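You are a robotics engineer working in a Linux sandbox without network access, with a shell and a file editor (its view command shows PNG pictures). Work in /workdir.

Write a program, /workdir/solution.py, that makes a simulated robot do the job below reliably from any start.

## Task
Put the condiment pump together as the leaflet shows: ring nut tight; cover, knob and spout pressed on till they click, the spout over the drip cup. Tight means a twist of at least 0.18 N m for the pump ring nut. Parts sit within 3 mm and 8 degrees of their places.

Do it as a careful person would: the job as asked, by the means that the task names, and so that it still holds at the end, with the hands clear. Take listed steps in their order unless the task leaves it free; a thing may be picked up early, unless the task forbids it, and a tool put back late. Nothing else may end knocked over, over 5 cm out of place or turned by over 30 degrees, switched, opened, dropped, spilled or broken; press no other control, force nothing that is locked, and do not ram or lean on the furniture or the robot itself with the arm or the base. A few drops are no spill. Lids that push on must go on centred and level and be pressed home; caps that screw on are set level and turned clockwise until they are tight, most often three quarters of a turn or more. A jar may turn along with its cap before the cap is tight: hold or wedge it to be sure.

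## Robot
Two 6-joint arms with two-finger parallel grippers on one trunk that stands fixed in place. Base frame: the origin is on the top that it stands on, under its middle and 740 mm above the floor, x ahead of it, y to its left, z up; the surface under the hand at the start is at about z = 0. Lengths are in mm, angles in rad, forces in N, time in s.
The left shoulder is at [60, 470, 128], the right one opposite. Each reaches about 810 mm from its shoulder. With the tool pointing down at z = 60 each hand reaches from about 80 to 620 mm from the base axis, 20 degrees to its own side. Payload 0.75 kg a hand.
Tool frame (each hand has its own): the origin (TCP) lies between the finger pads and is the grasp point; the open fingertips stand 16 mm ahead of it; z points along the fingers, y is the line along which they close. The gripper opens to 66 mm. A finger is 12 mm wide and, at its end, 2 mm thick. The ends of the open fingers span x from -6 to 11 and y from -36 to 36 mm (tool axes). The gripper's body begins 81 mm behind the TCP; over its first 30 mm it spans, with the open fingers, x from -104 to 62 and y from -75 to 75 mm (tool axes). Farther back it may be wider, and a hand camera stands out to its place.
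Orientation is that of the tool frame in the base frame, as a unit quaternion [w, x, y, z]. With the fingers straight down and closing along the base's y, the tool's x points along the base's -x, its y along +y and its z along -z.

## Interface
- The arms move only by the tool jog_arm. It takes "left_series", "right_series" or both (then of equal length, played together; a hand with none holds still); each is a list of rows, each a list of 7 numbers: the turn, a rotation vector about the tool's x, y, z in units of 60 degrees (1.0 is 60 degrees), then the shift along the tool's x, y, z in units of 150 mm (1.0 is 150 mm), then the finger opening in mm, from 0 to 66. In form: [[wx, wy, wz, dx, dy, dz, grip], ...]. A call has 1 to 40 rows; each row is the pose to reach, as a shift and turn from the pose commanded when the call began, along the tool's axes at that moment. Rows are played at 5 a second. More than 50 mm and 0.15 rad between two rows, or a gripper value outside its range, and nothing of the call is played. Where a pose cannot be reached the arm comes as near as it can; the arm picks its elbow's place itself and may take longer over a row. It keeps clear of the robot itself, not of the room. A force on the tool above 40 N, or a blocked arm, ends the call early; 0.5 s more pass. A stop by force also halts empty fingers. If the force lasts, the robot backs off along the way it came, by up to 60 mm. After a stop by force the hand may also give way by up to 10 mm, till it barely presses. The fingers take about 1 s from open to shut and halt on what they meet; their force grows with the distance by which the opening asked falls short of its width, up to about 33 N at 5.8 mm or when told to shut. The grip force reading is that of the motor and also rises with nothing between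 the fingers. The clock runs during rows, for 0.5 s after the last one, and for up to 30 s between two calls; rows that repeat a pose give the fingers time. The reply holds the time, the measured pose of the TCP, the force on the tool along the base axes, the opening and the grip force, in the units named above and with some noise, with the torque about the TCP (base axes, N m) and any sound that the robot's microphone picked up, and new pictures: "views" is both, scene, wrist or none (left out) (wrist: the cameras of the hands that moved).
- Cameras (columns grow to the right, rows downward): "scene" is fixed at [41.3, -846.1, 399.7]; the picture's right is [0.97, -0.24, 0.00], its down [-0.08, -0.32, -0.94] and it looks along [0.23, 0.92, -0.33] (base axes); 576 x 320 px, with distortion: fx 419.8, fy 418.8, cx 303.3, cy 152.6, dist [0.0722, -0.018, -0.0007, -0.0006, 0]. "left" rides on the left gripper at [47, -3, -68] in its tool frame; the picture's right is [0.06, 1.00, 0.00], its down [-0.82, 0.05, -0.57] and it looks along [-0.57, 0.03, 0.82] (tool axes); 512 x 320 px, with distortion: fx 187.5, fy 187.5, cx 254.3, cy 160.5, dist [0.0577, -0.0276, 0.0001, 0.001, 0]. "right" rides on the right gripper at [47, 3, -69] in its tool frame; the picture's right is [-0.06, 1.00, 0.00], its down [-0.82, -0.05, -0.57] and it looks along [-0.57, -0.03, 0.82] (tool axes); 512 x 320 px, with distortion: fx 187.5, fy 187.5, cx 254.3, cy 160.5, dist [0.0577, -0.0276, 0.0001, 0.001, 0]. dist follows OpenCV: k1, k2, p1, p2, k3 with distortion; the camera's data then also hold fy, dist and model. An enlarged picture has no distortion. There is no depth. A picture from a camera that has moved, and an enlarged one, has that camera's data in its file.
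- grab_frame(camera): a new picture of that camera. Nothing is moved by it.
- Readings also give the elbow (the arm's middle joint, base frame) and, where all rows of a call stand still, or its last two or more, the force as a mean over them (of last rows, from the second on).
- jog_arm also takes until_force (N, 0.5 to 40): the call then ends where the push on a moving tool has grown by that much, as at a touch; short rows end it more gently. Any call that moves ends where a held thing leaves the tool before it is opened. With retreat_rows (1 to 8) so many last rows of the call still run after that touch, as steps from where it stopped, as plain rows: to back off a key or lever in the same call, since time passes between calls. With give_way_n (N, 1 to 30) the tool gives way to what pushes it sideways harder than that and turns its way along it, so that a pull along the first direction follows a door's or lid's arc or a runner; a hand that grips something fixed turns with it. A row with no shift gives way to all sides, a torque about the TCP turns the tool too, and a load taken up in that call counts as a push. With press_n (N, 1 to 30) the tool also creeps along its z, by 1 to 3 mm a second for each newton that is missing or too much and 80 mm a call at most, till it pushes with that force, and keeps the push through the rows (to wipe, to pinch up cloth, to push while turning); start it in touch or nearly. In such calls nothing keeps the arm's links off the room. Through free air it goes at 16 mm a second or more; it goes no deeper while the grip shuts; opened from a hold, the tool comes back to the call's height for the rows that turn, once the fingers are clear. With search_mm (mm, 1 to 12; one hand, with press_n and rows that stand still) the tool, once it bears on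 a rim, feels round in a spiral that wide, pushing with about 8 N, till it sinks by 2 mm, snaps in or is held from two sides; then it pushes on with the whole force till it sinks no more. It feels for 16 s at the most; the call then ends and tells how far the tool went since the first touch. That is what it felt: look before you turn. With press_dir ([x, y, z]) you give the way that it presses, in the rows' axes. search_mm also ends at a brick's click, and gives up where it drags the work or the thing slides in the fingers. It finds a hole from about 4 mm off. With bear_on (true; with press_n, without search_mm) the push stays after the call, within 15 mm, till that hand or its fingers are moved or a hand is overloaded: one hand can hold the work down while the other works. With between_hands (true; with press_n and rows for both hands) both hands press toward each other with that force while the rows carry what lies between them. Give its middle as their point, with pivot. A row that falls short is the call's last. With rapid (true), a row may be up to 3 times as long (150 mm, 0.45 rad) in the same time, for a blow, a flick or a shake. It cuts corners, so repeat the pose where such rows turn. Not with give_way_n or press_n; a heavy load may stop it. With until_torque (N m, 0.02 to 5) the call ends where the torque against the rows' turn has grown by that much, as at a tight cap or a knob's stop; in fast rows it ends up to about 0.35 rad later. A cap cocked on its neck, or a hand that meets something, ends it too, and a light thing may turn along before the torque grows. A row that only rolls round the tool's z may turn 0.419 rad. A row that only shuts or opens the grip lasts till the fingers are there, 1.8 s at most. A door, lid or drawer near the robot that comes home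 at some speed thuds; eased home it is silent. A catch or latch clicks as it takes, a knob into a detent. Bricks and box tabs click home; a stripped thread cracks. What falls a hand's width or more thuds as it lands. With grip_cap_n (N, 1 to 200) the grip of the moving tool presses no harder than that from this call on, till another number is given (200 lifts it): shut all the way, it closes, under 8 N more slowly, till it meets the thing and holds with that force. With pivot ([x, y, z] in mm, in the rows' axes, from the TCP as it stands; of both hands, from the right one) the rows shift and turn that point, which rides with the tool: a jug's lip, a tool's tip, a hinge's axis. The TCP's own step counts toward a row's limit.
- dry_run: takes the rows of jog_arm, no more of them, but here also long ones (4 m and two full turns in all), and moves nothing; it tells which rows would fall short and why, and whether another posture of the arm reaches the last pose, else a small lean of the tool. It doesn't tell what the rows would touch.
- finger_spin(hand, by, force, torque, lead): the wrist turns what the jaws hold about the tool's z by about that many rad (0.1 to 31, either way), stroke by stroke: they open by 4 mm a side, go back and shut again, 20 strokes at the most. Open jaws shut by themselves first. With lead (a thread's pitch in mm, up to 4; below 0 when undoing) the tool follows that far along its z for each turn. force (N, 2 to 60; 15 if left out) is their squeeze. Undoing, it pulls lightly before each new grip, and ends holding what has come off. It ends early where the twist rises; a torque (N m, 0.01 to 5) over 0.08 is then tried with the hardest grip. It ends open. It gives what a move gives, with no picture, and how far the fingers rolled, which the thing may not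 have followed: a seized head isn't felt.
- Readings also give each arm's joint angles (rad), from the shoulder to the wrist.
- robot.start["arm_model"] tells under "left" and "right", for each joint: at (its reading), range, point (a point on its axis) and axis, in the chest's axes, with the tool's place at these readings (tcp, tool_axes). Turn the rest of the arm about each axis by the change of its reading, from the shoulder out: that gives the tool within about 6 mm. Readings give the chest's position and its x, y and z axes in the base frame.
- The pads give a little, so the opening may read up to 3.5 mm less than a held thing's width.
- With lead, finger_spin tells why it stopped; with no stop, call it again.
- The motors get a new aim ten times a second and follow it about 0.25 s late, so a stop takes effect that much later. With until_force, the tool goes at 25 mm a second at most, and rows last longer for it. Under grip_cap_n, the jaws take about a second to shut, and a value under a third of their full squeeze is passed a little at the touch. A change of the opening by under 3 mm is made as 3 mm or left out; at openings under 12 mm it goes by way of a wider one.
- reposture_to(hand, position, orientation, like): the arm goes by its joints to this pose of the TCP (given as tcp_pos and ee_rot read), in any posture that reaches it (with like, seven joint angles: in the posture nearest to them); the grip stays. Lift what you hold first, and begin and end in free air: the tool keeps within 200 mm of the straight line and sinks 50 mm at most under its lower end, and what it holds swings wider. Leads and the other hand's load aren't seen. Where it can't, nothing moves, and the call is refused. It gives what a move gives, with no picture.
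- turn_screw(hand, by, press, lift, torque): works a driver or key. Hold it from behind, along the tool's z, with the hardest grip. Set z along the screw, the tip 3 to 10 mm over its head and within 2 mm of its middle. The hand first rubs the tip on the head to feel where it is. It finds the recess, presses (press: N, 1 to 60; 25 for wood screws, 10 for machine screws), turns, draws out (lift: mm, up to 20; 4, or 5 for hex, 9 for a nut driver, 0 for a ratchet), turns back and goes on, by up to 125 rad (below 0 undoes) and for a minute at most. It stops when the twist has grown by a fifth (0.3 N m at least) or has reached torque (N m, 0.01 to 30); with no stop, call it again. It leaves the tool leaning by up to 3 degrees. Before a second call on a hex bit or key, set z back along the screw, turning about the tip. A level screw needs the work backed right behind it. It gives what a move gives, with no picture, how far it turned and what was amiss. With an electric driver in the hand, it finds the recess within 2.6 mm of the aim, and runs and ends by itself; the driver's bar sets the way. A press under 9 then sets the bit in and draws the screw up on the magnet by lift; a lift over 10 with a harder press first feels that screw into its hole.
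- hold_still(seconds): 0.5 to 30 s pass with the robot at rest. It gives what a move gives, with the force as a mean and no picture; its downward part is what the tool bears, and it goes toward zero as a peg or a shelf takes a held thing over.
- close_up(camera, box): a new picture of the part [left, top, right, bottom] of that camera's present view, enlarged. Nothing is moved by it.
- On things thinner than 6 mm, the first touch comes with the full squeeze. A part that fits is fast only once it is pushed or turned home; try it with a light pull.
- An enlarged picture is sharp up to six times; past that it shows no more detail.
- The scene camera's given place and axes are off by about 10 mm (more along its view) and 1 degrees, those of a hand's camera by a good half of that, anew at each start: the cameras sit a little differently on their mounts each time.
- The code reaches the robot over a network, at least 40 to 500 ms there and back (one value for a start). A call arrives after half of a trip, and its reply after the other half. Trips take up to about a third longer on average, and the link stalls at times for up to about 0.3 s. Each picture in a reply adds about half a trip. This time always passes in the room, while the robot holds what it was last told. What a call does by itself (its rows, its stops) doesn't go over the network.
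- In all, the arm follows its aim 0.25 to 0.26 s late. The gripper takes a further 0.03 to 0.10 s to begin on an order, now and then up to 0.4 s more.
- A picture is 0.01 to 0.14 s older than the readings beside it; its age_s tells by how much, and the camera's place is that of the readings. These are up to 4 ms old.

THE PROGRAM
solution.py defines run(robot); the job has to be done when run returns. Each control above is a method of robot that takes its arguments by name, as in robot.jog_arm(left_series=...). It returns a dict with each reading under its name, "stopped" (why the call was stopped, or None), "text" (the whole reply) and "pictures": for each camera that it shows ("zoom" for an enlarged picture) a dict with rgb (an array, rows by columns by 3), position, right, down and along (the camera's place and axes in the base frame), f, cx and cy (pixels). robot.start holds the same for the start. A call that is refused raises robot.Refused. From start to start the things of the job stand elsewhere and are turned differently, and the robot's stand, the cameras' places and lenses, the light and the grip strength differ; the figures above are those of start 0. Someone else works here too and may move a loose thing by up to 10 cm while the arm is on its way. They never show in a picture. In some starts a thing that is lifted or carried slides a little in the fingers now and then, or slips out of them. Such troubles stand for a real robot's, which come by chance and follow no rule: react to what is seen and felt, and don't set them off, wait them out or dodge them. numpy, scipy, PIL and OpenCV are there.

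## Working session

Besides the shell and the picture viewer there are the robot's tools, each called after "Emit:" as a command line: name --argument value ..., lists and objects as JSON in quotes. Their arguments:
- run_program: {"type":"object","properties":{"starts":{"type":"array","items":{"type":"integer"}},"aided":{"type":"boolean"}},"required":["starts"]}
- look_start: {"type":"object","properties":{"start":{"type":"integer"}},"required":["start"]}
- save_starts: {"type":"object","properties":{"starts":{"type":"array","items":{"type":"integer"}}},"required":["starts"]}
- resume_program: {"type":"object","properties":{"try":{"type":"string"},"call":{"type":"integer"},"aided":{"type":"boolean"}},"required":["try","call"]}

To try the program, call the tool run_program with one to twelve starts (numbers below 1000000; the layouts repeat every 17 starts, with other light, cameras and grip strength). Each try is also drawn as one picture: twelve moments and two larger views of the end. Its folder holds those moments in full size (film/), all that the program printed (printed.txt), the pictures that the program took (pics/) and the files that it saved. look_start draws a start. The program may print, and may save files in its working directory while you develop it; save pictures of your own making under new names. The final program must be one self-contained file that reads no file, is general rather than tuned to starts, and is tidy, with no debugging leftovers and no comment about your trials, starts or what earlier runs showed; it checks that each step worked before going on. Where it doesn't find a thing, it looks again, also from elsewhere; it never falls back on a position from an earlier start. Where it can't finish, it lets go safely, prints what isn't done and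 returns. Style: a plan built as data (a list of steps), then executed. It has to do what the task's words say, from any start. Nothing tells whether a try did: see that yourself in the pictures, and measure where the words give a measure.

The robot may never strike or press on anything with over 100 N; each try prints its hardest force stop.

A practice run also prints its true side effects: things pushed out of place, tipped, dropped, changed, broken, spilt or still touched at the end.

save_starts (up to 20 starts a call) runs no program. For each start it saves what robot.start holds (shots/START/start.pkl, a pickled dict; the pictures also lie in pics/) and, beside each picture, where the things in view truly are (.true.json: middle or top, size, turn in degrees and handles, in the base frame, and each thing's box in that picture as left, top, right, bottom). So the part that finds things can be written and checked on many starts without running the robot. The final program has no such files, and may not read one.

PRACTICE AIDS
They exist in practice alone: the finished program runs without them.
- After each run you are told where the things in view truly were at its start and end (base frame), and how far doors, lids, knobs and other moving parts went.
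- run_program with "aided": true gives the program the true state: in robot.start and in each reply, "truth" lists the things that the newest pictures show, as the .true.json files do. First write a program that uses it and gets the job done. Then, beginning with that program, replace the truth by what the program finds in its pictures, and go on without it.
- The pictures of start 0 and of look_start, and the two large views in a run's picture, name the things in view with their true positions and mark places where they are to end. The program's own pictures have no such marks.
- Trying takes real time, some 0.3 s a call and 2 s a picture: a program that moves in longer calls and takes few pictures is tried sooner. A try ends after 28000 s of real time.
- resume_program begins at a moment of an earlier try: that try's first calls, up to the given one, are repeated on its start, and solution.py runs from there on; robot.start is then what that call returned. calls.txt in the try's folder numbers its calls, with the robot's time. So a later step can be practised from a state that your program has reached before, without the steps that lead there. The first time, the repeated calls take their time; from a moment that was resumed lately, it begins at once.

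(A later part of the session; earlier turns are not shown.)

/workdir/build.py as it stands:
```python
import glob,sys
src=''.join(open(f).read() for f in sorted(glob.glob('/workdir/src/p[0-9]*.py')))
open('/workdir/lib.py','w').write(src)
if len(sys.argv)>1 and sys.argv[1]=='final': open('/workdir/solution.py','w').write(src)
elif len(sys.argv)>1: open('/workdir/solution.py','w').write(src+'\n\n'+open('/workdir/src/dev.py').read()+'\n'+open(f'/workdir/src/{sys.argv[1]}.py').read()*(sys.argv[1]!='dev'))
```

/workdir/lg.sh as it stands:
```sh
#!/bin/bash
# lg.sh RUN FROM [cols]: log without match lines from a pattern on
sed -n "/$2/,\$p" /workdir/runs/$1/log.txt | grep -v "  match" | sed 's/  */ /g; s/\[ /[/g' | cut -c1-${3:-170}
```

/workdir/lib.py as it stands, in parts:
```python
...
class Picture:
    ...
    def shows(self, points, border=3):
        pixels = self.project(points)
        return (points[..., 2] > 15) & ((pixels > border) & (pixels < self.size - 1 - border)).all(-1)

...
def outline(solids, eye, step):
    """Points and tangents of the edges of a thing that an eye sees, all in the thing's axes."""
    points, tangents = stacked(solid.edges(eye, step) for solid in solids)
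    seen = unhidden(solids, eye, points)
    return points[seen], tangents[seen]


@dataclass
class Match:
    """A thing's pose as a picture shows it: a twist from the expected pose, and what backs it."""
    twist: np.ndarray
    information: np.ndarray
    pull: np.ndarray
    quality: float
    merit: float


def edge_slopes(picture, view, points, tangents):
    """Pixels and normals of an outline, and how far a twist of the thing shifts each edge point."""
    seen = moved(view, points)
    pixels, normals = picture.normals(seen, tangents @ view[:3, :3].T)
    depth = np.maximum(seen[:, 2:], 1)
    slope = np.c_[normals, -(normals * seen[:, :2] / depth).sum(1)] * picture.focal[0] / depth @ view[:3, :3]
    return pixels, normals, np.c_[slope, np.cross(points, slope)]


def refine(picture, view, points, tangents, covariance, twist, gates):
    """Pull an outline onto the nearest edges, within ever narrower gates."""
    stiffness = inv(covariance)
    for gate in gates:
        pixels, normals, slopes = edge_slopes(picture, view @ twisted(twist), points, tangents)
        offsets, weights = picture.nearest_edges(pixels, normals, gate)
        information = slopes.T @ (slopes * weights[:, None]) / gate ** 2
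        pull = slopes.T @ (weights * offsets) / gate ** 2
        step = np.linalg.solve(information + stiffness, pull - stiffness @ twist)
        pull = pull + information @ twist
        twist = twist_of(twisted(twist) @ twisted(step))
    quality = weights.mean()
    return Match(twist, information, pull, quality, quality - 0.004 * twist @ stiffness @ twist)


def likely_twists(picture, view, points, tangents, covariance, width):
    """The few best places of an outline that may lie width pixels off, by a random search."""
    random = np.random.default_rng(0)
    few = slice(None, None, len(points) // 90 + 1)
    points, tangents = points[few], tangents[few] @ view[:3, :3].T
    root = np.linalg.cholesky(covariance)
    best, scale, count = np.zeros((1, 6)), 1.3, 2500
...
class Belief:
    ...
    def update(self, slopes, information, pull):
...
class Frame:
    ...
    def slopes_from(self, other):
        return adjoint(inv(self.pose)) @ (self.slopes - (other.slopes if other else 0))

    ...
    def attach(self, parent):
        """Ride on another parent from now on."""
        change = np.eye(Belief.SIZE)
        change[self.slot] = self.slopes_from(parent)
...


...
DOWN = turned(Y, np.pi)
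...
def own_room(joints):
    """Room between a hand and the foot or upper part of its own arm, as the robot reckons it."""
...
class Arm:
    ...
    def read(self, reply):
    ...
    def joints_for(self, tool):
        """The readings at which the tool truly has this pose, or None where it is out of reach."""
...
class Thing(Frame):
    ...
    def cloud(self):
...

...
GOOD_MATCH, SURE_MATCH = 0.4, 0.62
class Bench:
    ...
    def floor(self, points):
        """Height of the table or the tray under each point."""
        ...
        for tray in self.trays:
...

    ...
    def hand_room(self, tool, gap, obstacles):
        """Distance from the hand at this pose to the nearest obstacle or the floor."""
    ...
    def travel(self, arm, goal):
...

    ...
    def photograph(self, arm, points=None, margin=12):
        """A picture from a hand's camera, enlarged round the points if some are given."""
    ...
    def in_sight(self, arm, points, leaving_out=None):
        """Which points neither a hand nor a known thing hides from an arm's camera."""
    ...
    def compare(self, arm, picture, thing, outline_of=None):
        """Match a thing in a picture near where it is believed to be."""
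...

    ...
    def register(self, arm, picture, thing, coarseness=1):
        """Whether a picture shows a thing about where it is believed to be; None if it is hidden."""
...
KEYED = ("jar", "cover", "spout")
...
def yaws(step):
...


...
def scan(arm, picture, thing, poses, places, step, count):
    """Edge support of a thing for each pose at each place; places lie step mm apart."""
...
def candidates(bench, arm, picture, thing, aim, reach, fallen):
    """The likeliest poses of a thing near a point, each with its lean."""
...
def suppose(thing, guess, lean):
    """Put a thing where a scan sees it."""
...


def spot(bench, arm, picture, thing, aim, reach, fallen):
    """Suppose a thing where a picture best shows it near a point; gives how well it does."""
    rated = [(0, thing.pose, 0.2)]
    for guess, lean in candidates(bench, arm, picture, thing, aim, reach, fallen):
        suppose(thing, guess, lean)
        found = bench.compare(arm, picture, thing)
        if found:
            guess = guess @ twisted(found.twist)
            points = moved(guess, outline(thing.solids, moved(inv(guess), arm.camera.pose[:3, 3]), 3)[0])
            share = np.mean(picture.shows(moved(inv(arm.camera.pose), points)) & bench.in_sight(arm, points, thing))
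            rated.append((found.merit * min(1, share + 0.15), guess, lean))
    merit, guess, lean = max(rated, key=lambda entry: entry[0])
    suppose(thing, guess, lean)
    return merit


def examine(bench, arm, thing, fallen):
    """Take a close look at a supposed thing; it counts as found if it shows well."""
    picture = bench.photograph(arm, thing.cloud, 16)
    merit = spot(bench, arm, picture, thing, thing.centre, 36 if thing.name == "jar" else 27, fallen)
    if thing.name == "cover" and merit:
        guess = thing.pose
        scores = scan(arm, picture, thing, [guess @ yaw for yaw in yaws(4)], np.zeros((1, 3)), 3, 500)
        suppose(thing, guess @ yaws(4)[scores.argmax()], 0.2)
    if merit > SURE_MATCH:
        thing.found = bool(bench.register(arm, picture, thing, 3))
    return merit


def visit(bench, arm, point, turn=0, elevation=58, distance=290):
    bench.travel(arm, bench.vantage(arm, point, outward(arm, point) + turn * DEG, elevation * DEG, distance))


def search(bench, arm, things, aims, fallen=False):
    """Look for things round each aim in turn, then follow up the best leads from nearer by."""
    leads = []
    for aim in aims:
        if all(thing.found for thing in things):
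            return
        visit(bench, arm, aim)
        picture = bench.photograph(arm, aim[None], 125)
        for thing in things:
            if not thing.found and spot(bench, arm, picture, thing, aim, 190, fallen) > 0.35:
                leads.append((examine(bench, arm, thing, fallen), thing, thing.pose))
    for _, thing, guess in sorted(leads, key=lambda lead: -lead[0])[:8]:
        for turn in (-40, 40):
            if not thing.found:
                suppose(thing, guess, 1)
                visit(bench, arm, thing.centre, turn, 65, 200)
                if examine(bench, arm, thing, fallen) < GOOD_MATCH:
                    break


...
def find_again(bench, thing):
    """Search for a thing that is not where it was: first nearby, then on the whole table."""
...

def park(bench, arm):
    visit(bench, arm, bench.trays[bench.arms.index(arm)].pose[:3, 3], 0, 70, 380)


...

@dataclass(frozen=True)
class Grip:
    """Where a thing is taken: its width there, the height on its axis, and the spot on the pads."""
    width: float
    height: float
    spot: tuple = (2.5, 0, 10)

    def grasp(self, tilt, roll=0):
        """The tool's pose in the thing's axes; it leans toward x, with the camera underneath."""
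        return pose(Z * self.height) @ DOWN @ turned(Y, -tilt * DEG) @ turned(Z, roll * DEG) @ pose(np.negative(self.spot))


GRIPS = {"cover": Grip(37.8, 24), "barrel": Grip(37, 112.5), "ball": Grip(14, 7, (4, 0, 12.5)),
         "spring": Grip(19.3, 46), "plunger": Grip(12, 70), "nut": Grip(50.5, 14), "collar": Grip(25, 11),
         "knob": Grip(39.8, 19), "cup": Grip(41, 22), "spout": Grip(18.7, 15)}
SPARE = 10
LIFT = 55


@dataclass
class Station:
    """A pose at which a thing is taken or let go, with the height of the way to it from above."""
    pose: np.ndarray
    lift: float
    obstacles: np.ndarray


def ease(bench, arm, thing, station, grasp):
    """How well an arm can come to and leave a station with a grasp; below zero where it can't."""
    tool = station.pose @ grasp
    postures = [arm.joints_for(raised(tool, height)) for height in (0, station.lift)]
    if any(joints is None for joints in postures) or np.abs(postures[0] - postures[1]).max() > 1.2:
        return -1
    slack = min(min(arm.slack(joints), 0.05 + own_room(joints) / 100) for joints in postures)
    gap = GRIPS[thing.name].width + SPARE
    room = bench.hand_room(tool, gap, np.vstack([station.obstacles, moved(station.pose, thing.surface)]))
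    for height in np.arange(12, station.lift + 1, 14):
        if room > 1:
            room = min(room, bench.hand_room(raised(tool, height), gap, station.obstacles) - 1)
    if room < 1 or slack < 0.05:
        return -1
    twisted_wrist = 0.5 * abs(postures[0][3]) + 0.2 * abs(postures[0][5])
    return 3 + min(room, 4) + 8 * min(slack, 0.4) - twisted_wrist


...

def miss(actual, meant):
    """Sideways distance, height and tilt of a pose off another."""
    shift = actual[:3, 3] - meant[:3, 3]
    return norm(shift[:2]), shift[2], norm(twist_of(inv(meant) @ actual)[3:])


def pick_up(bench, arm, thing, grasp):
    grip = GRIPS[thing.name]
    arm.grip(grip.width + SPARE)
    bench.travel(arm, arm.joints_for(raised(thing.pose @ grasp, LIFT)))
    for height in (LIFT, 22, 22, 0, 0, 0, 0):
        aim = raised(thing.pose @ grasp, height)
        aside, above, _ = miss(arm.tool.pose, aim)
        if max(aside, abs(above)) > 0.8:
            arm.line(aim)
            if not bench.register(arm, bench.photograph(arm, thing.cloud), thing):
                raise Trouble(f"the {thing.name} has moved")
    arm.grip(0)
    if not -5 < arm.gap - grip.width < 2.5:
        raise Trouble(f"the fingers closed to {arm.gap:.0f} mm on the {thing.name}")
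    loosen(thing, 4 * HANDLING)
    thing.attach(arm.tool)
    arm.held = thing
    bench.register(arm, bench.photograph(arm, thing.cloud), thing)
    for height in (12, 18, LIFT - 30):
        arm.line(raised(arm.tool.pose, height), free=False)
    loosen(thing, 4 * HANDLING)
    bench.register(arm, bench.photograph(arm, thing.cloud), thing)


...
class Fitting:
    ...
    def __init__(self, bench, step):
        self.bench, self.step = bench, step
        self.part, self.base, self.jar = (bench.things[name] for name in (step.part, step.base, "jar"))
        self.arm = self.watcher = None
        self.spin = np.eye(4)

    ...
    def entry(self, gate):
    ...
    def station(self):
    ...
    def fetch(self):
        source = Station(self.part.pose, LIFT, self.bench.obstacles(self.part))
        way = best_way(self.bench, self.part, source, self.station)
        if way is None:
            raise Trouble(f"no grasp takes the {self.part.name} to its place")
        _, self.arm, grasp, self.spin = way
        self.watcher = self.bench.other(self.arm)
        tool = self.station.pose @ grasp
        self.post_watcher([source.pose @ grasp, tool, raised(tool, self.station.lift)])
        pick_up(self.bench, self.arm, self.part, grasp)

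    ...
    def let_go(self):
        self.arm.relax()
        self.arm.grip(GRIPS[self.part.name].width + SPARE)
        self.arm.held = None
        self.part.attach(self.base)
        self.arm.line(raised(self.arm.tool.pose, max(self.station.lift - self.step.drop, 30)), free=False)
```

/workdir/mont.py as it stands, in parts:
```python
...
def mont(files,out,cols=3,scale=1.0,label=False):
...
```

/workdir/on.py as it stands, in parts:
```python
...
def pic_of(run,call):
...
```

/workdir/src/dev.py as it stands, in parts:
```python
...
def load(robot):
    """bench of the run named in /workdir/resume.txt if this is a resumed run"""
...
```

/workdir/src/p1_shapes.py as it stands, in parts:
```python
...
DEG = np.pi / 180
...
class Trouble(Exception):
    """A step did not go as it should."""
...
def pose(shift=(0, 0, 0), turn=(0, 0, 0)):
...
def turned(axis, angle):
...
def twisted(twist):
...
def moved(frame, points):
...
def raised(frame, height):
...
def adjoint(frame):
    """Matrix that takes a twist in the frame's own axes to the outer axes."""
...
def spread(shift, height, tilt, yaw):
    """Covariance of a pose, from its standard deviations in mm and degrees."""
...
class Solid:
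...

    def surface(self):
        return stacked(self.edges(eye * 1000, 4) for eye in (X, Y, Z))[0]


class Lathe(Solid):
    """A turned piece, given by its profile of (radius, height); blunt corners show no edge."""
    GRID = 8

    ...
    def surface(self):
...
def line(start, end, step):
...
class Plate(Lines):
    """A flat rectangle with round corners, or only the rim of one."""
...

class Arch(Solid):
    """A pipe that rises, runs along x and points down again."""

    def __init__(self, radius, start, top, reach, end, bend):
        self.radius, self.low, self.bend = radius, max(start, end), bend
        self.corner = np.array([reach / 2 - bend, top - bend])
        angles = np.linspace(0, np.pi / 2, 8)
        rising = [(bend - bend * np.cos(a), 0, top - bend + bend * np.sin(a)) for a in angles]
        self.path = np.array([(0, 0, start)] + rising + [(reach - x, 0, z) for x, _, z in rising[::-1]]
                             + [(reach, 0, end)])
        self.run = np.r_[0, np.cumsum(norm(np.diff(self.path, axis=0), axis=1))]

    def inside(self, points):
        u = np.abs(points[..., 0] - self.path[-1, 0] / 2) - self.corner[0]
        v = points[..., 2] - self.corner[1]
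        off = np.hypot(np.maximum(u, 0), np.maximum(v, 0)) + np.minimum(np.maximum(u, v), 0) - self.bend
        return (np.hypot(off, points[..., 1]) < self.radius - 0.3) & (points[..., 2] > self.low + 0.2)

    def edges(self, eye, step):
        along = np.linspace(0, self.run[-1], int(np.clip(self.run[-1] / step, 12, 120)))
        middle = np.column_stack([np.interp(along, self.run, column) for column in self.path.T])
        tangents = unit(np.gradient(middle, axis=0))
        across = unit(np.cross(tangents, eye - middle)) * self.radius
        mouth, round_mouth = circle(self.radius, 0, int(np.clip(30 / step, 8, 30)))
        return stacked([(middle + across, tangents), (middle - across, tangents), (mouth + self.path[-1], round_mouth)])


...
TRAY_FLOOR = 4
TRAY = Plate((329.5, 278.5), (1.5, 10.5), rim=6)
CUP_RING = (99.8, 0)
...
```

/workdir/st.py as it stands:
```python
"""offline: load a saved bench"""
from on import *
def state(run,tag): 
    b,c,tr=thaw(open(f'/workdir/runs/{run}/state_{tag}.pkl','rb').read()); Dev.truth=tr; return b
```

```bash
cd /workdir && cat > ed.py <<'E'
def sub(f,a,b,n=1):
    f=f if '/' in f else __import__('glob').glob(f'/workdir/src/{f}*.py')[0]
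    s=open(f).read(); assert a in s,(f,a); open(f,'w').write(s.replace(a,b) if n==0 else s.replace(a,b,n))
def between(f,a,b,new):
    """replace from the start of a up to (not including) b; b=None means end of file"""
    f=__import__('glob').glob(f'/workdir/src/{f}*.py')[0]
    s=open(f).read(); i=s.index(a); j=s.index(b,i+1) if b else len(s); open(f,'w').write(s[:i]+new+s[j:])
E
python3 - <<'E'
from ed import *
between('p5','def spot(','def visit(','''def spot(bench, arm, picture, thing, aim, reach, fallen):
    """Suppose a thing where a picture best shows it near a point; gives how well, and the pose seen."""
    rated = [(0, thing.pose, 0.2, thing.pose)]
    for guess, lean in candidates(bench, arm, picture, thing, aim, reach, fallen):
        suppose(thing, guess, lean)
        found = bench.compare(arm, picture, thing)
        if found:
            seen = guess @ twisted(found.twist)
            points = moved(seen, outline(thing.solids, moved(inv(seen), arm.camera.pose[:3, 3]), 3)[0])
            share = np.mean(picture.shows(moved(inv(arm.camera.pose), points)) & bench.in_sight(arm, points, thing))
            rated.append((found.merit * min(1, share + 0.15), guess, lean, seen))
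    merit, guess, lean, seen = max(rated, key=lambda entry: entry[0])
    suppose(thing, guess, lean)
    return merit, seen


def examine(bench, arm, thing, fallen):
    """Take a close look at a supposed thing; it counts as found if it shows well."""
    picture = bench.photograph(arm, thing.cloud, 16)
    merit, seen = spot(bench, arm, picture, thing, thing.centre, 36 if thing.name == "jar" else 27, fallen)
    if thing.name == "cover" and merit:
        scores = scan(arm, picture, thing, [seen @ yaw for yaw in yaws(4)], np.zeros((1, 3)), 3, 500)
        suppose(thing, thing.pose @ yaws(4)[scores.argmax()], 0.2)
    if merit > SURE_MATCH:
        thing.found = bool(bench.register(arm, picture, thing, 3))
    return merit


''')
sub('p5','aim, 190, fallen) > 0.35','aim, 190, fallen)[0] > 0.35')
sub('p5','def park(','''def revisit(bench, thing):
    """Look at a loose thing from near by and from two sides; search for it if it has gone."""
    for _ in range(3):
        arm = min(bench.arms, key=lambda arm: norm(arm.origin[:3, 3] - thing.centre))
        verdicts = []
        for turn in (-35, 35):
            visit(bench, arm, thing.centre, turn, 60, 170 + thing.radius)
            verdicts.append(bench.register(arm, bench.photograph(arm, thing.cloud), thing, 2))
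        if verdicts[-1] or verdicts == [True, None]:
            return settle(bench, thing)
        find_again(bench, thing)
    raise Trouble(f"the {thing.name} does not show clearly")


def settle(bench, thing):
    """Take it that a thing which is nearly on the floor rests on it."""
    lowest = thing.cloud[thing.cloud[:, 2].argmin()]
    rise = bench.floor(lowest[None])[0] - lowest[2]
    if abs(rise) < 3.5:
        slope = np.r_[Z, np.cross(lowest, Z)] @ adjoint(thing.pose)
        bench.belief.update(thing.slopes_from(None), np.outer(slope, slope) / 0.4 ** 2, slope * rise / 0.4 ** 2)


def park(''')
sub('p1','TRAY = Plate((329.5, 278.5), (1.5, 10.5), rim=6)','TRAY = Plate((329.5, 278.5), (1.5, 10.5), rim=4)')
between('p1','    def surface(self):\n        x, y = np.meshgrid','class Arch','''    def surface(self):
        x, y = np.meshgrid(*[np.r_[np.arange(-half, 0, 3), np.arange(half, 0, -3)] for half in self.half])
        points = np.c_[x.ravel(), y.ravel(), np.full(x.size, self.top + 1)]
        return points[(self.half - np.abs(points[:, :2])).min(1) < self.rim] + self.at


''')
between('p6','@dataclass(frozen=True)\nclass Grip','@dataclass\nclass Station','''@dataclass(frozen=True)
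class Grip:
    """How a thing is taken: its width, the height on its axis, the spot on the pads, the spare opening."""
    width: float
    height: float
    spot: tuple = (2.5, 0, 10)
    spare: float = 10

    @property
    def opening(self):
        return self.width + self.spare

    def grasp(self, tilt):
        """The tool's pose in the thing's axes; it leans toward x, with the camera underneath."""
        return pose(Z * self.height) @ DOWN @ turned(Y, -tilt * DEG) @ pose(np.negative(self.spot))


GRIPS = {
    "cover": [Grip(37.8, 24)],
    "barrel": [Grip(37, 112.5)],
    "ball": [Grip(14, 7, (across, 0, 12.5)) for across in (3.5, 1, 6)],
    "spring": [Grip(19.3, 46)],
    "plunger": [Grip(12, 72)],
    "nut": [Grip(50.5, 14)],
    "collar": [Grip(25, 11)],
    "knob": [Grip(39.8, 19)],
    "cup": [Grip(41, 22)],
    "spout": [Grip(18.7, 15)],
}
LIFT = 55


''')
between('p6','def ease(','def miss(','''@dataclass
class Way:
    """A way to carry a thing; the spin is the turn about its own axis with which it arrives."""
    merit: float
    arm: Arm
    grip: Grip
    grasp: np.ndarray
    spin: np.ndarray


def ease(bench, arm, thing, station, grasp, opening):
    """How well an arm can come to and leave a station with a grasp; below zero where it can't."""
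    tool = station.pose @ grasp
    postures = [arm.joints_for(raised(tool, height)) for height in (0, station.lift)]
    if any(joints is None for joints in postures) or np.abs(postures[0] - postures[1]).max() > 1.2:
        return -1
    slack = min(min(arm.slack(joints), 0.05 + own_room(joints) / 100) for joints in postures)
    room = bench.hand_room(tool, opening, np.vstack([station.obstacles, moved(station.pose, thing.surface)]))
    for height in np.arange(12, station.lift + 1, 14):
        if room > 0.5:
            room = min(room, bench.hand_room(raised(tool, height), opening, station.obstacles) - 1)
    if room < 0.5 or slack < 0.05:
        return -1
    twisted_wrist = 0.5 * abs(postures[0][3]) + 0.2 * abs(postures[0][5])
    return 3 + 4 * np.tanh(room / 2.5) + 8 * min(slack, 0.4) - twisted_wrist


def ways(bench, arm, thing, source, target):
    """The ways for an arm to carry a thing between two stations."""
    turns = yaws(15)
    for (rank, grip), tilt in product(enumerate(GRIPS[thing.name]), (10, 20, 30, 40, 50, 60, 70, -25, -35, -45)):
        grasps = [turn @ grip.grasp(tilt) for turn in turns]
        taking = np.array([ease(bench, arm, thing, source, grasp, grip.opening) for grasp in grasps])
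        if taking.max() < 0:
            continue
        leaving = np.array([ease(bench, arm, thing, target, grasp, grip.opening) for grasp in grasps])
        pairs = zip(*[range(len(turns))] * 2) if thing.name in KEYED else [(taking.argmax(), leaving.argmax())]
        for i, j in pairs:
            if min(taking[i], leaving[j]) > 0:
                merit = taking[i] + 1.5 * leaving[j] - 0.06 * abs(tilt - 28) - 0.7 * (rank > 0)
                yield Way(merit, arm, grip, grasps[i], turns[j] @ inv(turns[i]))


def best_way(bench, thing, source, target):
    options = [way for arm in bench.arms for way in ways(bench, arm, thing, source, target)]
    return max(options, key=lambda way: way.merit, default=None)


HANDLING = spread(0.5, 0.5, 1, 1)


def loosen(thing, covariance):
    """Allow for a held thing's having shifted round the pads; a round thing's own spin doesn't count."""
    about = adjoint(pose(Z * moved(inv(thing.local), Grip.spot)[2]))
    kept = np.diag([1, 1, 1, *[thing.name != "ball"] * 2, thing.name in KEYED])
    thing.loosen(about @ kept @ covariance @ kept @ about.T)


''')
between('p6','def pick_up(',None,'''def pick_up(bench, thing, way):
    arm, grip, grasp = way.arm, way.grip, way.grasp
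    arm.grip(grip.opening)
    bench.travel(arm, arm.joints_for(raised(thing.pose @ grasp, LIFT)))
    for height, within in ((LIFT, 0), (22, 1.5), (22, 1.5), *[(0, 0.8)] * 4, *[(0, 1.4)] * 4):
        aim = raised(thing.pose @ grasp, height)
        aside, above, _ = miss(arm.tool.pose, aim)
        if max(aside, 0.8 * abs(above)) > within:
            arm.line(aim)
            if not bench.register(arm, bench.photograph(arm, thing.cloud), thing):
                raise Trouble(f"the {thing.name} has moved")
    arm.grip(0)
    if not -5 < arm.gap - grip.width < 2.5:
        raise Trouble(f"the fingers closed to {arm.gap:.0f} mm on the {thing.name}")
    thing.attach(arm.tool)
    arm.held = thing
    loosen(thing, 4 * HANDLING)
    bench.register(arm, bench.photograph(arm, thing.cloud), thing)
    for height in (12, 18, LIFT - 30):
        arm.line(raised(arm.tool.pose, height), free=False)
    loosen(thing, 4 * HANDLING)
    bench.register(arm, bench.photograph(arm, thing.cloud), thing)
''')
sub('p7','''        source = Station(self.part.pose, LIFT''','''        revisit(self.bench, self.part)
        source = Station(self.part.pose, LIFT''')
sub('p7','''        _, self.arm, grasp, self.spin = way
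''','''        self.way, self.arm, self.spin, grasp = way, way.arm, way.spin, way.grasp
''')
sub('p7','pick_up(self.bench, self.arm, self.part, grasp)','pick_up(self.bench, self.part, way)')
sub('p7','GRIPS[self.part.name].width + SPARE','self.way.grip.opening')
sub('p7','self.arm = self.watcher = None','self.way = self.arm = self.watcher = None')
E
python3 build.py x4 && python3 -c "import solution" && echo "022_start6 barrel" > resume.txt
```

```text
(no output)
```

Emit:
run_program --starts '[6,4]' --aided true

```text
start 6: the program ran to its end; ended at 302 s after 143 calls; force stops 0; side effects: none; picture: runs/023_start6/film.png
truly, at the start (base frame, mm): pump jar middle [339.0, 11.0, 56.0], turned -58.0 degrees; pump barrel middle [352.0, 331.0, 62.0], turned 121.0 degrees; valve ball middle [267.0, 443.0, 11.0], turned 54.0 degrees; pump spring middle [353.0, 278.0, 32.0], turned -39.0 degrees; pump plunger middle [382.0, -220.0, 49.0], turned 90.0 degrees; portion collar middle [312.0, -220.0, 12.0], turned 90.0 degrees; drip cup middle [309.0, -278.0, 19.0], turned 44.0 degrees; pump cover middle [223.0, 270.0, 20.0], turned 118.0 degrees; pump ring nut middle [237.0, -220.0, 17.0], turned -90.0 degrees; pump knob middle [74.0, -274.0, 14.0], turned 50.0 degrees; pump spout middle [344.0, -369.0, 30.0], turned -110.0 degrees; green drying tray middle [327.0, -295.0, 8.0], turned -90.0 degrees; condiment pump leaflet middle [597.0, 10.0, 133.0], turned -90.0 degrees; blue drying tray middle [327.0, 315.0, 15.0], turned -90.0 degrees
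truly, at the end (base frame, mm): pump jar middle [339.0, 11.0, 56.0], turned -58.0 degrees; pump barrel middle [352.0, 331.0, 62.0], turned 121.0 degrees; valve ball middle [267.0, 443.0, 11.0], turned 54.0 degrees; pump spring middle [353.0, 278.0, 32.0], turned -39.0 degrees; portion collar middle [312.0, -220.0, 12.0], turned 90.0 degrees; drip cup middle [309.0, -278.0, 19.0], turned 44.0 degrees; pump cover middle [248.0, 255.0, 20.0], turned 119.0 degrees; pump ring nut middle [237.0, -220.0, 17.0], turned -90.0 degrees; pump knob middle [74.0, -274.0, 14.0], turned 50.0 degrees; pump spout middle [344.0, -369.0, 30.0], turned -110.0 degrees; blue drying tray middle [327.0, 315.0, 15.0], turned -90.0 degrees; green drying tray middle [327.0, -295.0, 8.0], turned -90.0 degrees; condiment pump leaflet middle [597.0, 10.0, 133.0], turned -90.0 degrees
EXC Trouble('the cover has moved')
end 143 138

start 4: the program ran to its end; ended at 706 s after 389 calls; force stops 0; side effects: pump spring is still touched; picture: runs/023_start4/film.png
truly, at the start (base frame, mm): pump jar middle [337.0, -45.0, 56.0], turned -79.0 degrees; pump barrel middle [451.0, 316.0, 62.0], turned 5.0 degrees; valve ball middle [204.0, 390.0, 11.0], turned -145.0 degrees; pump spring middle [287.0, 435.0, 32.0], turned 30.0 degrees; pump plunger middle [382.0, -220.0, 49.0], turned 90.0 degrees; portion collar middle [294.0, -261.0, 12.0], turned -153.0 degrees; drip cup middle [447.0, -402.0, 19.0], turned -31.0 degrees; pump cover middle [219.0, 290.0, 20.0], turned -90.0 degrees; pump ring nut middle [240.0, -196.0, 17.0], turned -48.0 degrees; pump knob middle [207.0, -327.0, 18.0], turned -2.0 degrees; pump spout middle [344.0, -369.0, 30.0], turned -110.0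 degrees; condiment pump leaflet middle [597.0, 10.0, 133.0], turned -90.0 degrees; green drying tray middle [327.0, -295.0, 8.0], turned -90.0 degrees; blue drying tray middle [327.0, 315.0, 15.0], turned -90.0 degrees
truly, at the end (base frame, mm): pump jar middle [337.0, -45.0, 56.0], turned -79.0 degrees; pump barrel middle [370.0, -38.0, 89.0], turned -9.0 degrees; valve ball middle [370.0, -38.0, 41.0], turned 59.0 degrees; pump spring middle [369.0, -36.0, 173.0], turned 65.0 degrees; portion collar middle [294.0, -261.0, 12.0], turned -153.0 degrees; drip cup middle [447.0, -402.0, 19.0], turned -31.0 degrees; pump cover middle [371.0, -38.0, 120.0], turned -79.0 degrees; pump ring nut middle [240.0, -196.0, 17.0], turned -48.0 degrees; pump knob middle [207.0, -327.0, 18.0], turned -2.0 degrees; pump spout middle [344.0, -369.0, 30.0], turned -110.0 degrees; condiment pump leaflet middle [597.0, 10.0, 133.0], turned -90.0 degrees; green drying tray middle [327.0, -295.0, 8.0], turned -90.0 degrees; blue drying tray middle [327.0, 315.0, 15.0], turned -90.0 degrees
EXC Trouble('the spring does not go past the barrel')
end 389 361
```

```bash
cd /workdir && grep -h "FOUND" runs/023_start6/log.txt | sed 's/  */ /g' | cut -c1-50; ./lg.sh 023_start4 "STEP ball" 130 | grep -v "^ " | grep -E "REL|SOUND|STEP|plan|grip|SAVED" | head -24;  ./lg.sh 023_start4 "STEP spring" 130 | grep line | sed -n 12,24p; ls runs/023_start4/ov | tail -4
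```

```text
[128] FOUND blue tray est-truth [-0.44 -0.29 2. ] 
[128] FOUND green tray est-truth [-1.73 -2.2 2. ] 
[128] FOUND jar est-truth [ 0.5 -0.64 5.74] truth 
[128] FOUND cover est-truth [ 0.71 -0.98 -0.13] tr
[128] FOUND barrel est-truth [-0.55 -0.52 -0.36] t
[128] FOUND ball est-truth [ 0.56 -0.12 -0.74] tru
[128] FOUND spring est-truth [-0.06 -0.4 0.02] tru
[128] FOUND plunger est-truth [-0.84 -0.14 0.16] t
[128] FOUND nut est-truth [-1.78 -0.82 -0.5 ] trut
[128] FOUND collar est-truth [-0.85 -0.68 0.25] tr
[128] FOUND knob est-truth [-0.1 -1.36 -0.59] trut
[128] FOUND cup est-truth [-1.63 0.02 -0.02] truth
[128] FOUND spout est-truth [-0.95 -0.78 1.3 ] tru
[251] STEP ball
[260] grip l 24.00 -> 23.80 0.10
[273] grip l 0.00 -> 12.20 33.00
[278] plan left tilt 29.27
[283] REL ['barrel', 'ball'] ball [0.86 -1.47 123.39 -0.35 0.12 -0.33] [160.0, 174.0] 0 age 0 jarz -0.19
[286] REL ['barrel', 'ball'] ball [-0.1 0.84 116.2 0.1 -0.13 0.07] [152.0, 167.0] 0 age 0 jarz -0.18
[292] REL ['barrel', 'ball'] ball [-0.62 1.01 112.91 0.06 0.23 0.04] [149.0, 163.0] 1 age 0 jarz -0.17
[294] SOUND ['heard: thud']
[294] grip l 24.00 -> 24.20 0.10
[297] REL ['barrel'] ball [0. -0. 0. 0.03 -0. 0. ] [30.0, 52.0] 115 age 0 jarz -0.18
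[298] REL end ball [0. -0. 0. 0.03 -0. 0. ] [30.0, 52.0] 115 age 0 jarz -0.18
[298] SAVED ball 298
[298] STEP spring
[306] grip l 29.30 -> 29.20 0.00
[316] grip l 0.00 -> 18.80 33.00
[321] plan left tilt 29.66
[326] REL ['barrel', 'spring'] spring [-3.51 -2.99 107. -3.43 2.17 -0.04] [157.0, 213.0] 2 age 0 jarz -0.09
[329] REL ['barrel', 'spring'] spring [0.51 1.45 103.74 0.04 0.03 -0.04] [154.0, 211.0] 5 age 0 jarz -0.08
[337] REL ['barrel', 'spring'] spring [-0.23 -0.88 94.79 -0.88 -0.15 0.15] [145.0, 202.0] 5 age 0 jarz -0.09
[342] REL ['barrel', 'spring'] spring [-0.76 -0.74 95.07 -0.62 0.1 0.21] [144.0, 202.0] 5 age 0 jarz -0.09
[350] REL ['barrel', 'spring'] spring [-0.08 -1.16 94.44 -0.66 0.12 0.05] [144.0, 201.0] 5 age 0 jarz -0.10
[355] REL ['barrel', 'spring'] spring [-0.03 -1.11 94.49 -0.78 0.23 0.06] [144.0, 202.0] 5 age 0 jarz -0.10
[360] REL ['barrel', 'spring'] spring [0.41 -0.4 95.61 -0.1 -0.03 0.15] [144.0, 201.0] 5 age 0 jarz -0.10
[364] REL ['barrel', 'spring'] spring [0.59 -0.26 95.69 -0.61 0.09 -0.06] [145.0, 202.0] 4 age 0 jarz -0.10
[334] line l to [370.9 -34.7 205.8] err [0.18 -0.92 0.26] rot [0.01 -0.06 0.17] F [6.4 -11.7 5.6] gap 18.40
[335] line l to [370.9 -34.7 195.8] err [-0.41 -0.53 4.93] rot [-0.4 -0.66 0.03] F [2.3 -4.4 3.9] gap 18.40
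[338] line l to [370.9 -34.8 205.7] err [-1.47 0.29 6.71] rot [-0.03 -0.22 0.11] F [-8.8 13.4 -5.8] gap 18.40
[339] line l to [370.9 -34.8 205.7] err [-0.73 -0.18 -0.8 ] rot [-0. 0.2 -0.03] F [3. -5.3 2.2] gap 18.40
[340] line l to [370.9 -34.8 195.7] err [-0.12 -0.71 4.74] rot [-0.22 -0.57 -0.11] F [4.2 -6.3 4.9] gap 18.40
[343] line l to [371. -34.8 205.6] err [-1.07 1.17 3.95] rot [-0.18 -0.17 0.11] F [-8.6 12.2 -6. ] gap 18.40
[344] line l to [371. -34.8 205.6] err [1.21 -0.3 -2.96] rot [-0.14 0.09 -0.01] F [7.2 -10.6 4.5] gap 18.40
[345] line l to [371. -34.8 205.6] err [1.01 -0.2 -1.07] rot [-0.23 -0.01 -0.07] F [7.6 -10.5 6. ] gap 18.40
[346] line l to [371. -34.8 205.6] err [0.71 0.08 -2.15] rot [-0.04 0.17 0.14] F [5.3 -7.9 3.3] gap 18.40
[347] line l to [371. -34.8 205.6] err [0.14 -0.72 -1.02] rot [0.04 -0.07 0.04] F [8.1 -12.1 4.6] gap 18.40
[348] line l to [371. -34.8 195.6] err [0.24 -0.37 4.75] rot [-0.25 -0.6 0.07] F [-4.7 7. -3.5] gap 18.40
[351] line l to [371. -34.8 205.7] err [1.12 -0.81 -2.72] rot [0.11 0.32 -0.03] F [9.1 -13.8 4.4] gap 18.40
[352] line l to [371. -34.8 205.7] err [0.52 -0.11 -1.83] rot [-0.04 0.15 -0.02] F [5.8 -9. 2.8] gap 18.40
0428_l_barrel.jpg
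0429_l_spring.jpg
0430_r_barrel.jpg
0431_r_spring.jpg
```

```bash
cd /workdir && rm -f v/a.png; ./lg.sh 023_start4 "STEP spring" 130 | head -3 >/dev/null; grep -n "match" runs/023_start4/log.txt | grep spring | tail -32 | head -14 | sed 's/  */ /g' | cut -c1-130; python3 -c "
import mont,glob
fs=sorted(glob.glob('runs/023_start4/ov/*spring.jpg'))
print(len(fs),[f[-18:] for f in fs[-26:]])
mont.mont([fs[-24],fs[-22],fs[-21],fs[-20],fs[-2],fs[-1]],'v/a.png',3)"
```

```text
575:[313] match 372 l spring q 0.69 n 191 tw [ 0.02 0.19 0.28 -0.04 0.11 -0. ] chi 0.98 t 0.02
577:[315] match 373 l spring q 0.68 n 195 tw [-0.15 0.3 0.11 0.15 0.11 0. ] chi 1.47 t 0.02
579:[317] match 374 l spring q 0.73 n 150 tw [-0.06 -1.32 0.01 -1.7 0.24 -0. ] chi 0.86 t 0.09
583:[321] match 375 l spring q 0.72 n 151 tw [ 0.03 0.09 0.06 -0.09 0.05 -0. ] chi 0.17 t 0.09
587:[325] match 377 l spring q 0.77 n 112 tw [-1.2 -3.16 -0.76 -3.55 1.93 -0. ] chi 1.39 t 0.08
589:[326] match 379 r spring q 0.41 n 92 tw [-0.03 -0.24 0.12 0.11 0.1 -0.01] chi 0.93 t 0.01
593:[328] match 381 l spring q 0.73 n 124 tw [-0.02 -0.13 0.08 -0.32 0.1 -0. ] chi 0.40 t 0.05
595:[329] match 383 r spring q 0.47 n 93 tw [-0.08 0.52 0.04 0.1 0.04 0.01] chi 1.41 t 0.01
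604:[336] match 385 l spring q 0.73 n 125 tw [ 0.15 -0.07 0.07 -0.12 -0.15 -0. ] chi 0.58 t 0.01
606:[337] match 387 r spring q 0.34 n 93 tw [ 0.16 -0.09 -0.04 0.11 -0.02 -0. ] chi 0.73 t 0.02
612:[341] match 389 l spring q 0.73 n 126 tw [ 0.02 -0. 0.06 -0.06 -0.06 -0. ] chi 0.32 t 0.02
614:[342] match 391 r spring q 0.34 n 95 tw [ 0.03 0.19 0.06 0.32 -0.06 -0. ] chi 1.36 t 0.01
623:[349] match 393 l spring q 0.73 n 126 tw [-0.05 -0.02 -0.02 0.01 0.06 0. ] chi 0.19 t 0.02
625:[350] match 395 r spring q 0.38 n 93 tw [ 0.17 -0.18 -0.11 0.17 -0.02 -0.01] chi 1.04 t 0.01
49 ['/0381_l_spring.jpg', '/0383_r_spring.jpg', '/0385_l_spring.jpg', '/0387_r_spring.jpg', '/0389_l_spring.jpg', '/0391_r_spring.jpg', '/0393_l_spring.jpg', '/0395_r_spring.jpg', '/0397_l_spring.jpg', '/0399_r_spring.jpg', '/0401_l_spring.jpg', '/0403_r_spring.jpg', '/0405_l_spring.jpg', '/0407_r_spring.jpg', '/0409_l_spring.jpg', '/0411_r_spring.jpg', '/0413_l_spring.jpg', '/0415_r_spring.jpg', '/0417_l_spring.jpg', '/0419_r_spring.jpg', '/0421_l_spring.jpg', '/0423_r_spring.jpg', '/0425_l_spring.jpg', '/0427_r_spring.jpg', '/0429_l_spring.jpg', '/0431_r_spring.jpg']
```

View /workdir/v/a.png

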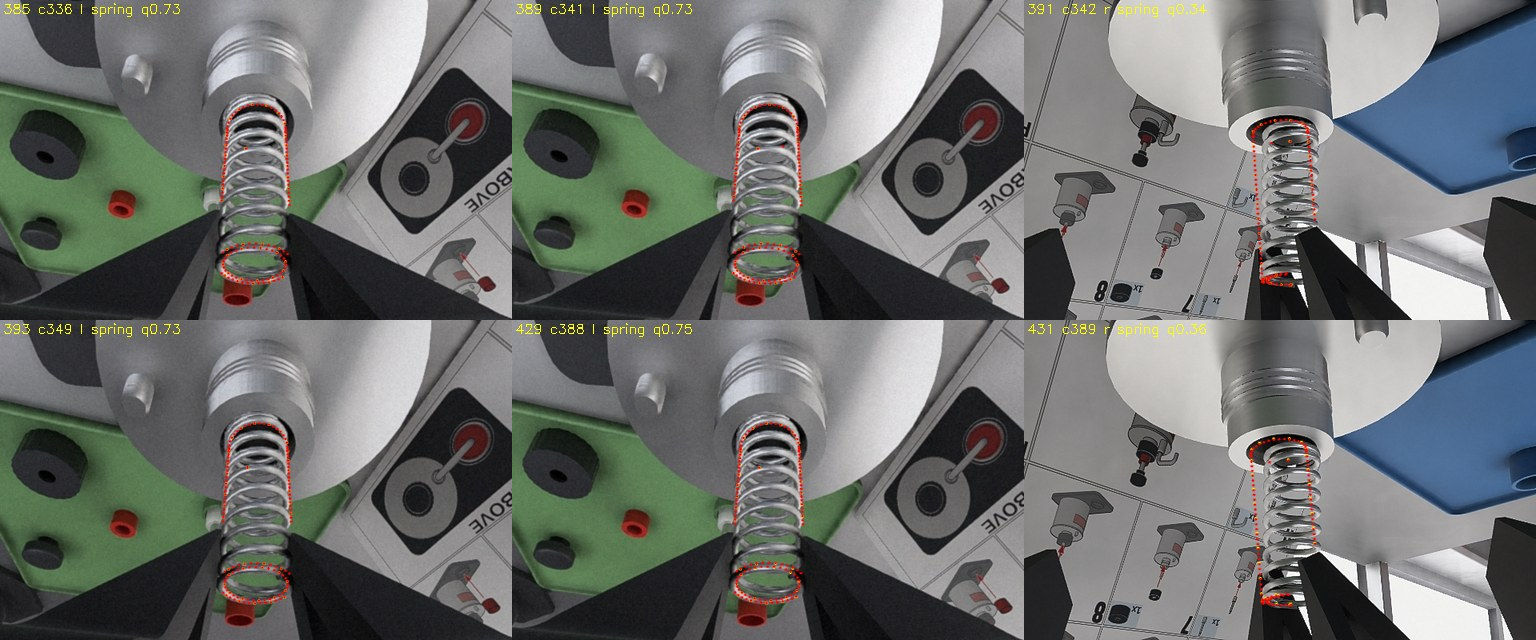

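```bash
cd /workdir && rm -f v/a.png; grep -n "match" runs/023_start4/log.txt | grep spring | sed -n 17,23p | sed 's/  */ /g' | cut -c1-100; python3 - <<'E'
from on import *
ims=[]
for c in (303,329,350):
    p=pic_of('023_start4',c); im=p.rgb[...,::-1]; print(c,p.focal,im.shape)
    ims.append(cv2.resize(im[:,156:356],None,fx=2.6,fy=2.6,interpolation=cv2.INTER_CUBIC))
cv2.imwrite('v/a.png',np.hstack(ims))
E
```

```text
566:[301] match 369 l spring q 0.76 n 200 tw [-0.05 -0.09 1.53 -0.3 -0.27 0. ] chi 2.77 t 0.07
568:[304] match 370 l spring q 0.72 n 204 tw [-0.01 -0.1 0.43 0.27 -0.36 0. ] chi 2.22 t 0.06
573:[311] match 371 l spring q 0.69 n 172 tw [ 0.51 -0.53 -0.66 0.28 0.23 0.01] chi 2.46 t 0.07
575:[313] match 372 l spring q 0.69 n 191 tw [ 0.02 0.19 0.28 -0.04 0.11 -0. ] chi 0.98 t 0.02
577:[315] match 373 l spring q 0.68 n 195 tw [-0.15 0.3 0.11 0.15 0.11 0. ] chi 1.47 t 0.02
579:[317] match 374 l spring q 0.73 n 150 tw [-0.06 -1.32 0.01 -1.7 0.24 -0. ] chi 0.86 t 0.09
583:[321] match 375 l spring q 0.72 n 151 tw [ 0.03 0.09 0.06 -0.09 0.05 -0. ] chi 0.17 t 0.09Traceback (most recent call last):
  File "<stdin>", line 4, in <module>
  File "/workdir/on.py", line 6, in pic_of
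    f=glob.glob(f'/workdir/runs/{run}/pics/{call:03d}_*.png')[0]; j=f[:-4]+'.json'
      ~~~~~~~~~~~~~~~~~~~~~~~~~~~~~~~~~~~~~~~~~~~~~~~~~~~~~~~^^^
IndexError: list index out of range
```

View /workdir/v/a.png

```text
The path /workdir/v/a.png does not exist. Please provide a valid path.
```

```bash
cd /workdir && ls runs/023_start4/pics | tail -8; ls runs/023_start4/pics/*.png | wc -l; du -sh runs; df -h . | tail -1; tail -3 runs/023_start4/calls.txt
```

```text
429_zoom.json
429_zoom.png
430_zoom.json
430_zoom.png
433_zoom.json
433_zoom.png
434_zoom.json
434_zoom.png
176
1.2G	runs
/dev/vda        252G  2.5G   79G   4% /
387 705.5 s jog_arm
388 705.5 s close_up
389 705.6 s close_up
```

```bash
cd /workdir && rm -f v/a.png; ls runs/023_start4/pics/*.png | tail -36 | xargs -n1 basename | tr '\n' ' '; python3 - <<'E'
from on import *
fs=sorted(glob.glob('runs/023_start4/pics/*.png'))
ims=[]
for f in (fs[-35],fs[-25],fs[-26]):
    im=cv2.imread(f); print(f,json.load(open(f[:-4]+'.json'))['f'])
    ims.append(cv2.resize(im[:,166:346],None,fx=2.6,fy=2.6,interpolation=cv2.INTER_CUBIC))
cv2.imwrite('v/a.png',np.hstack(ims))
E
```

```text
339_scene.png 342_zoom.png 345_zoom.png 353_zoom.png 355_zoom.png 357_zoom.png 359_zoom.png 363_zoom.png 368_zoom.png 369_zoom.png 371_zoom.png 372_zoom.png 379_zoom.png 380_zoom.png 384_zoom.png 385_zoom.png 393_zoom.png 394_zoom.png 398_zoom.png 399_zoom.png 403_zoom.png 404_zoom.png 407_zoom.png 408_zoom.png 411_zoom.png 412_zoom.png 417_zoom.png 418_zoom.png 421_zoom.png 422_zoom.png 425_zoom.png 426_zoom.png 429_zoom.png 430_zoom.png 433_zoom.png 434_zoom.png runs/023_start4/pics/342_zoom.png 893.7
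runs/023_start4/pics/372_zoom.png 564.4
runs/023_start4/pics/371_zoom.png 354.2
```

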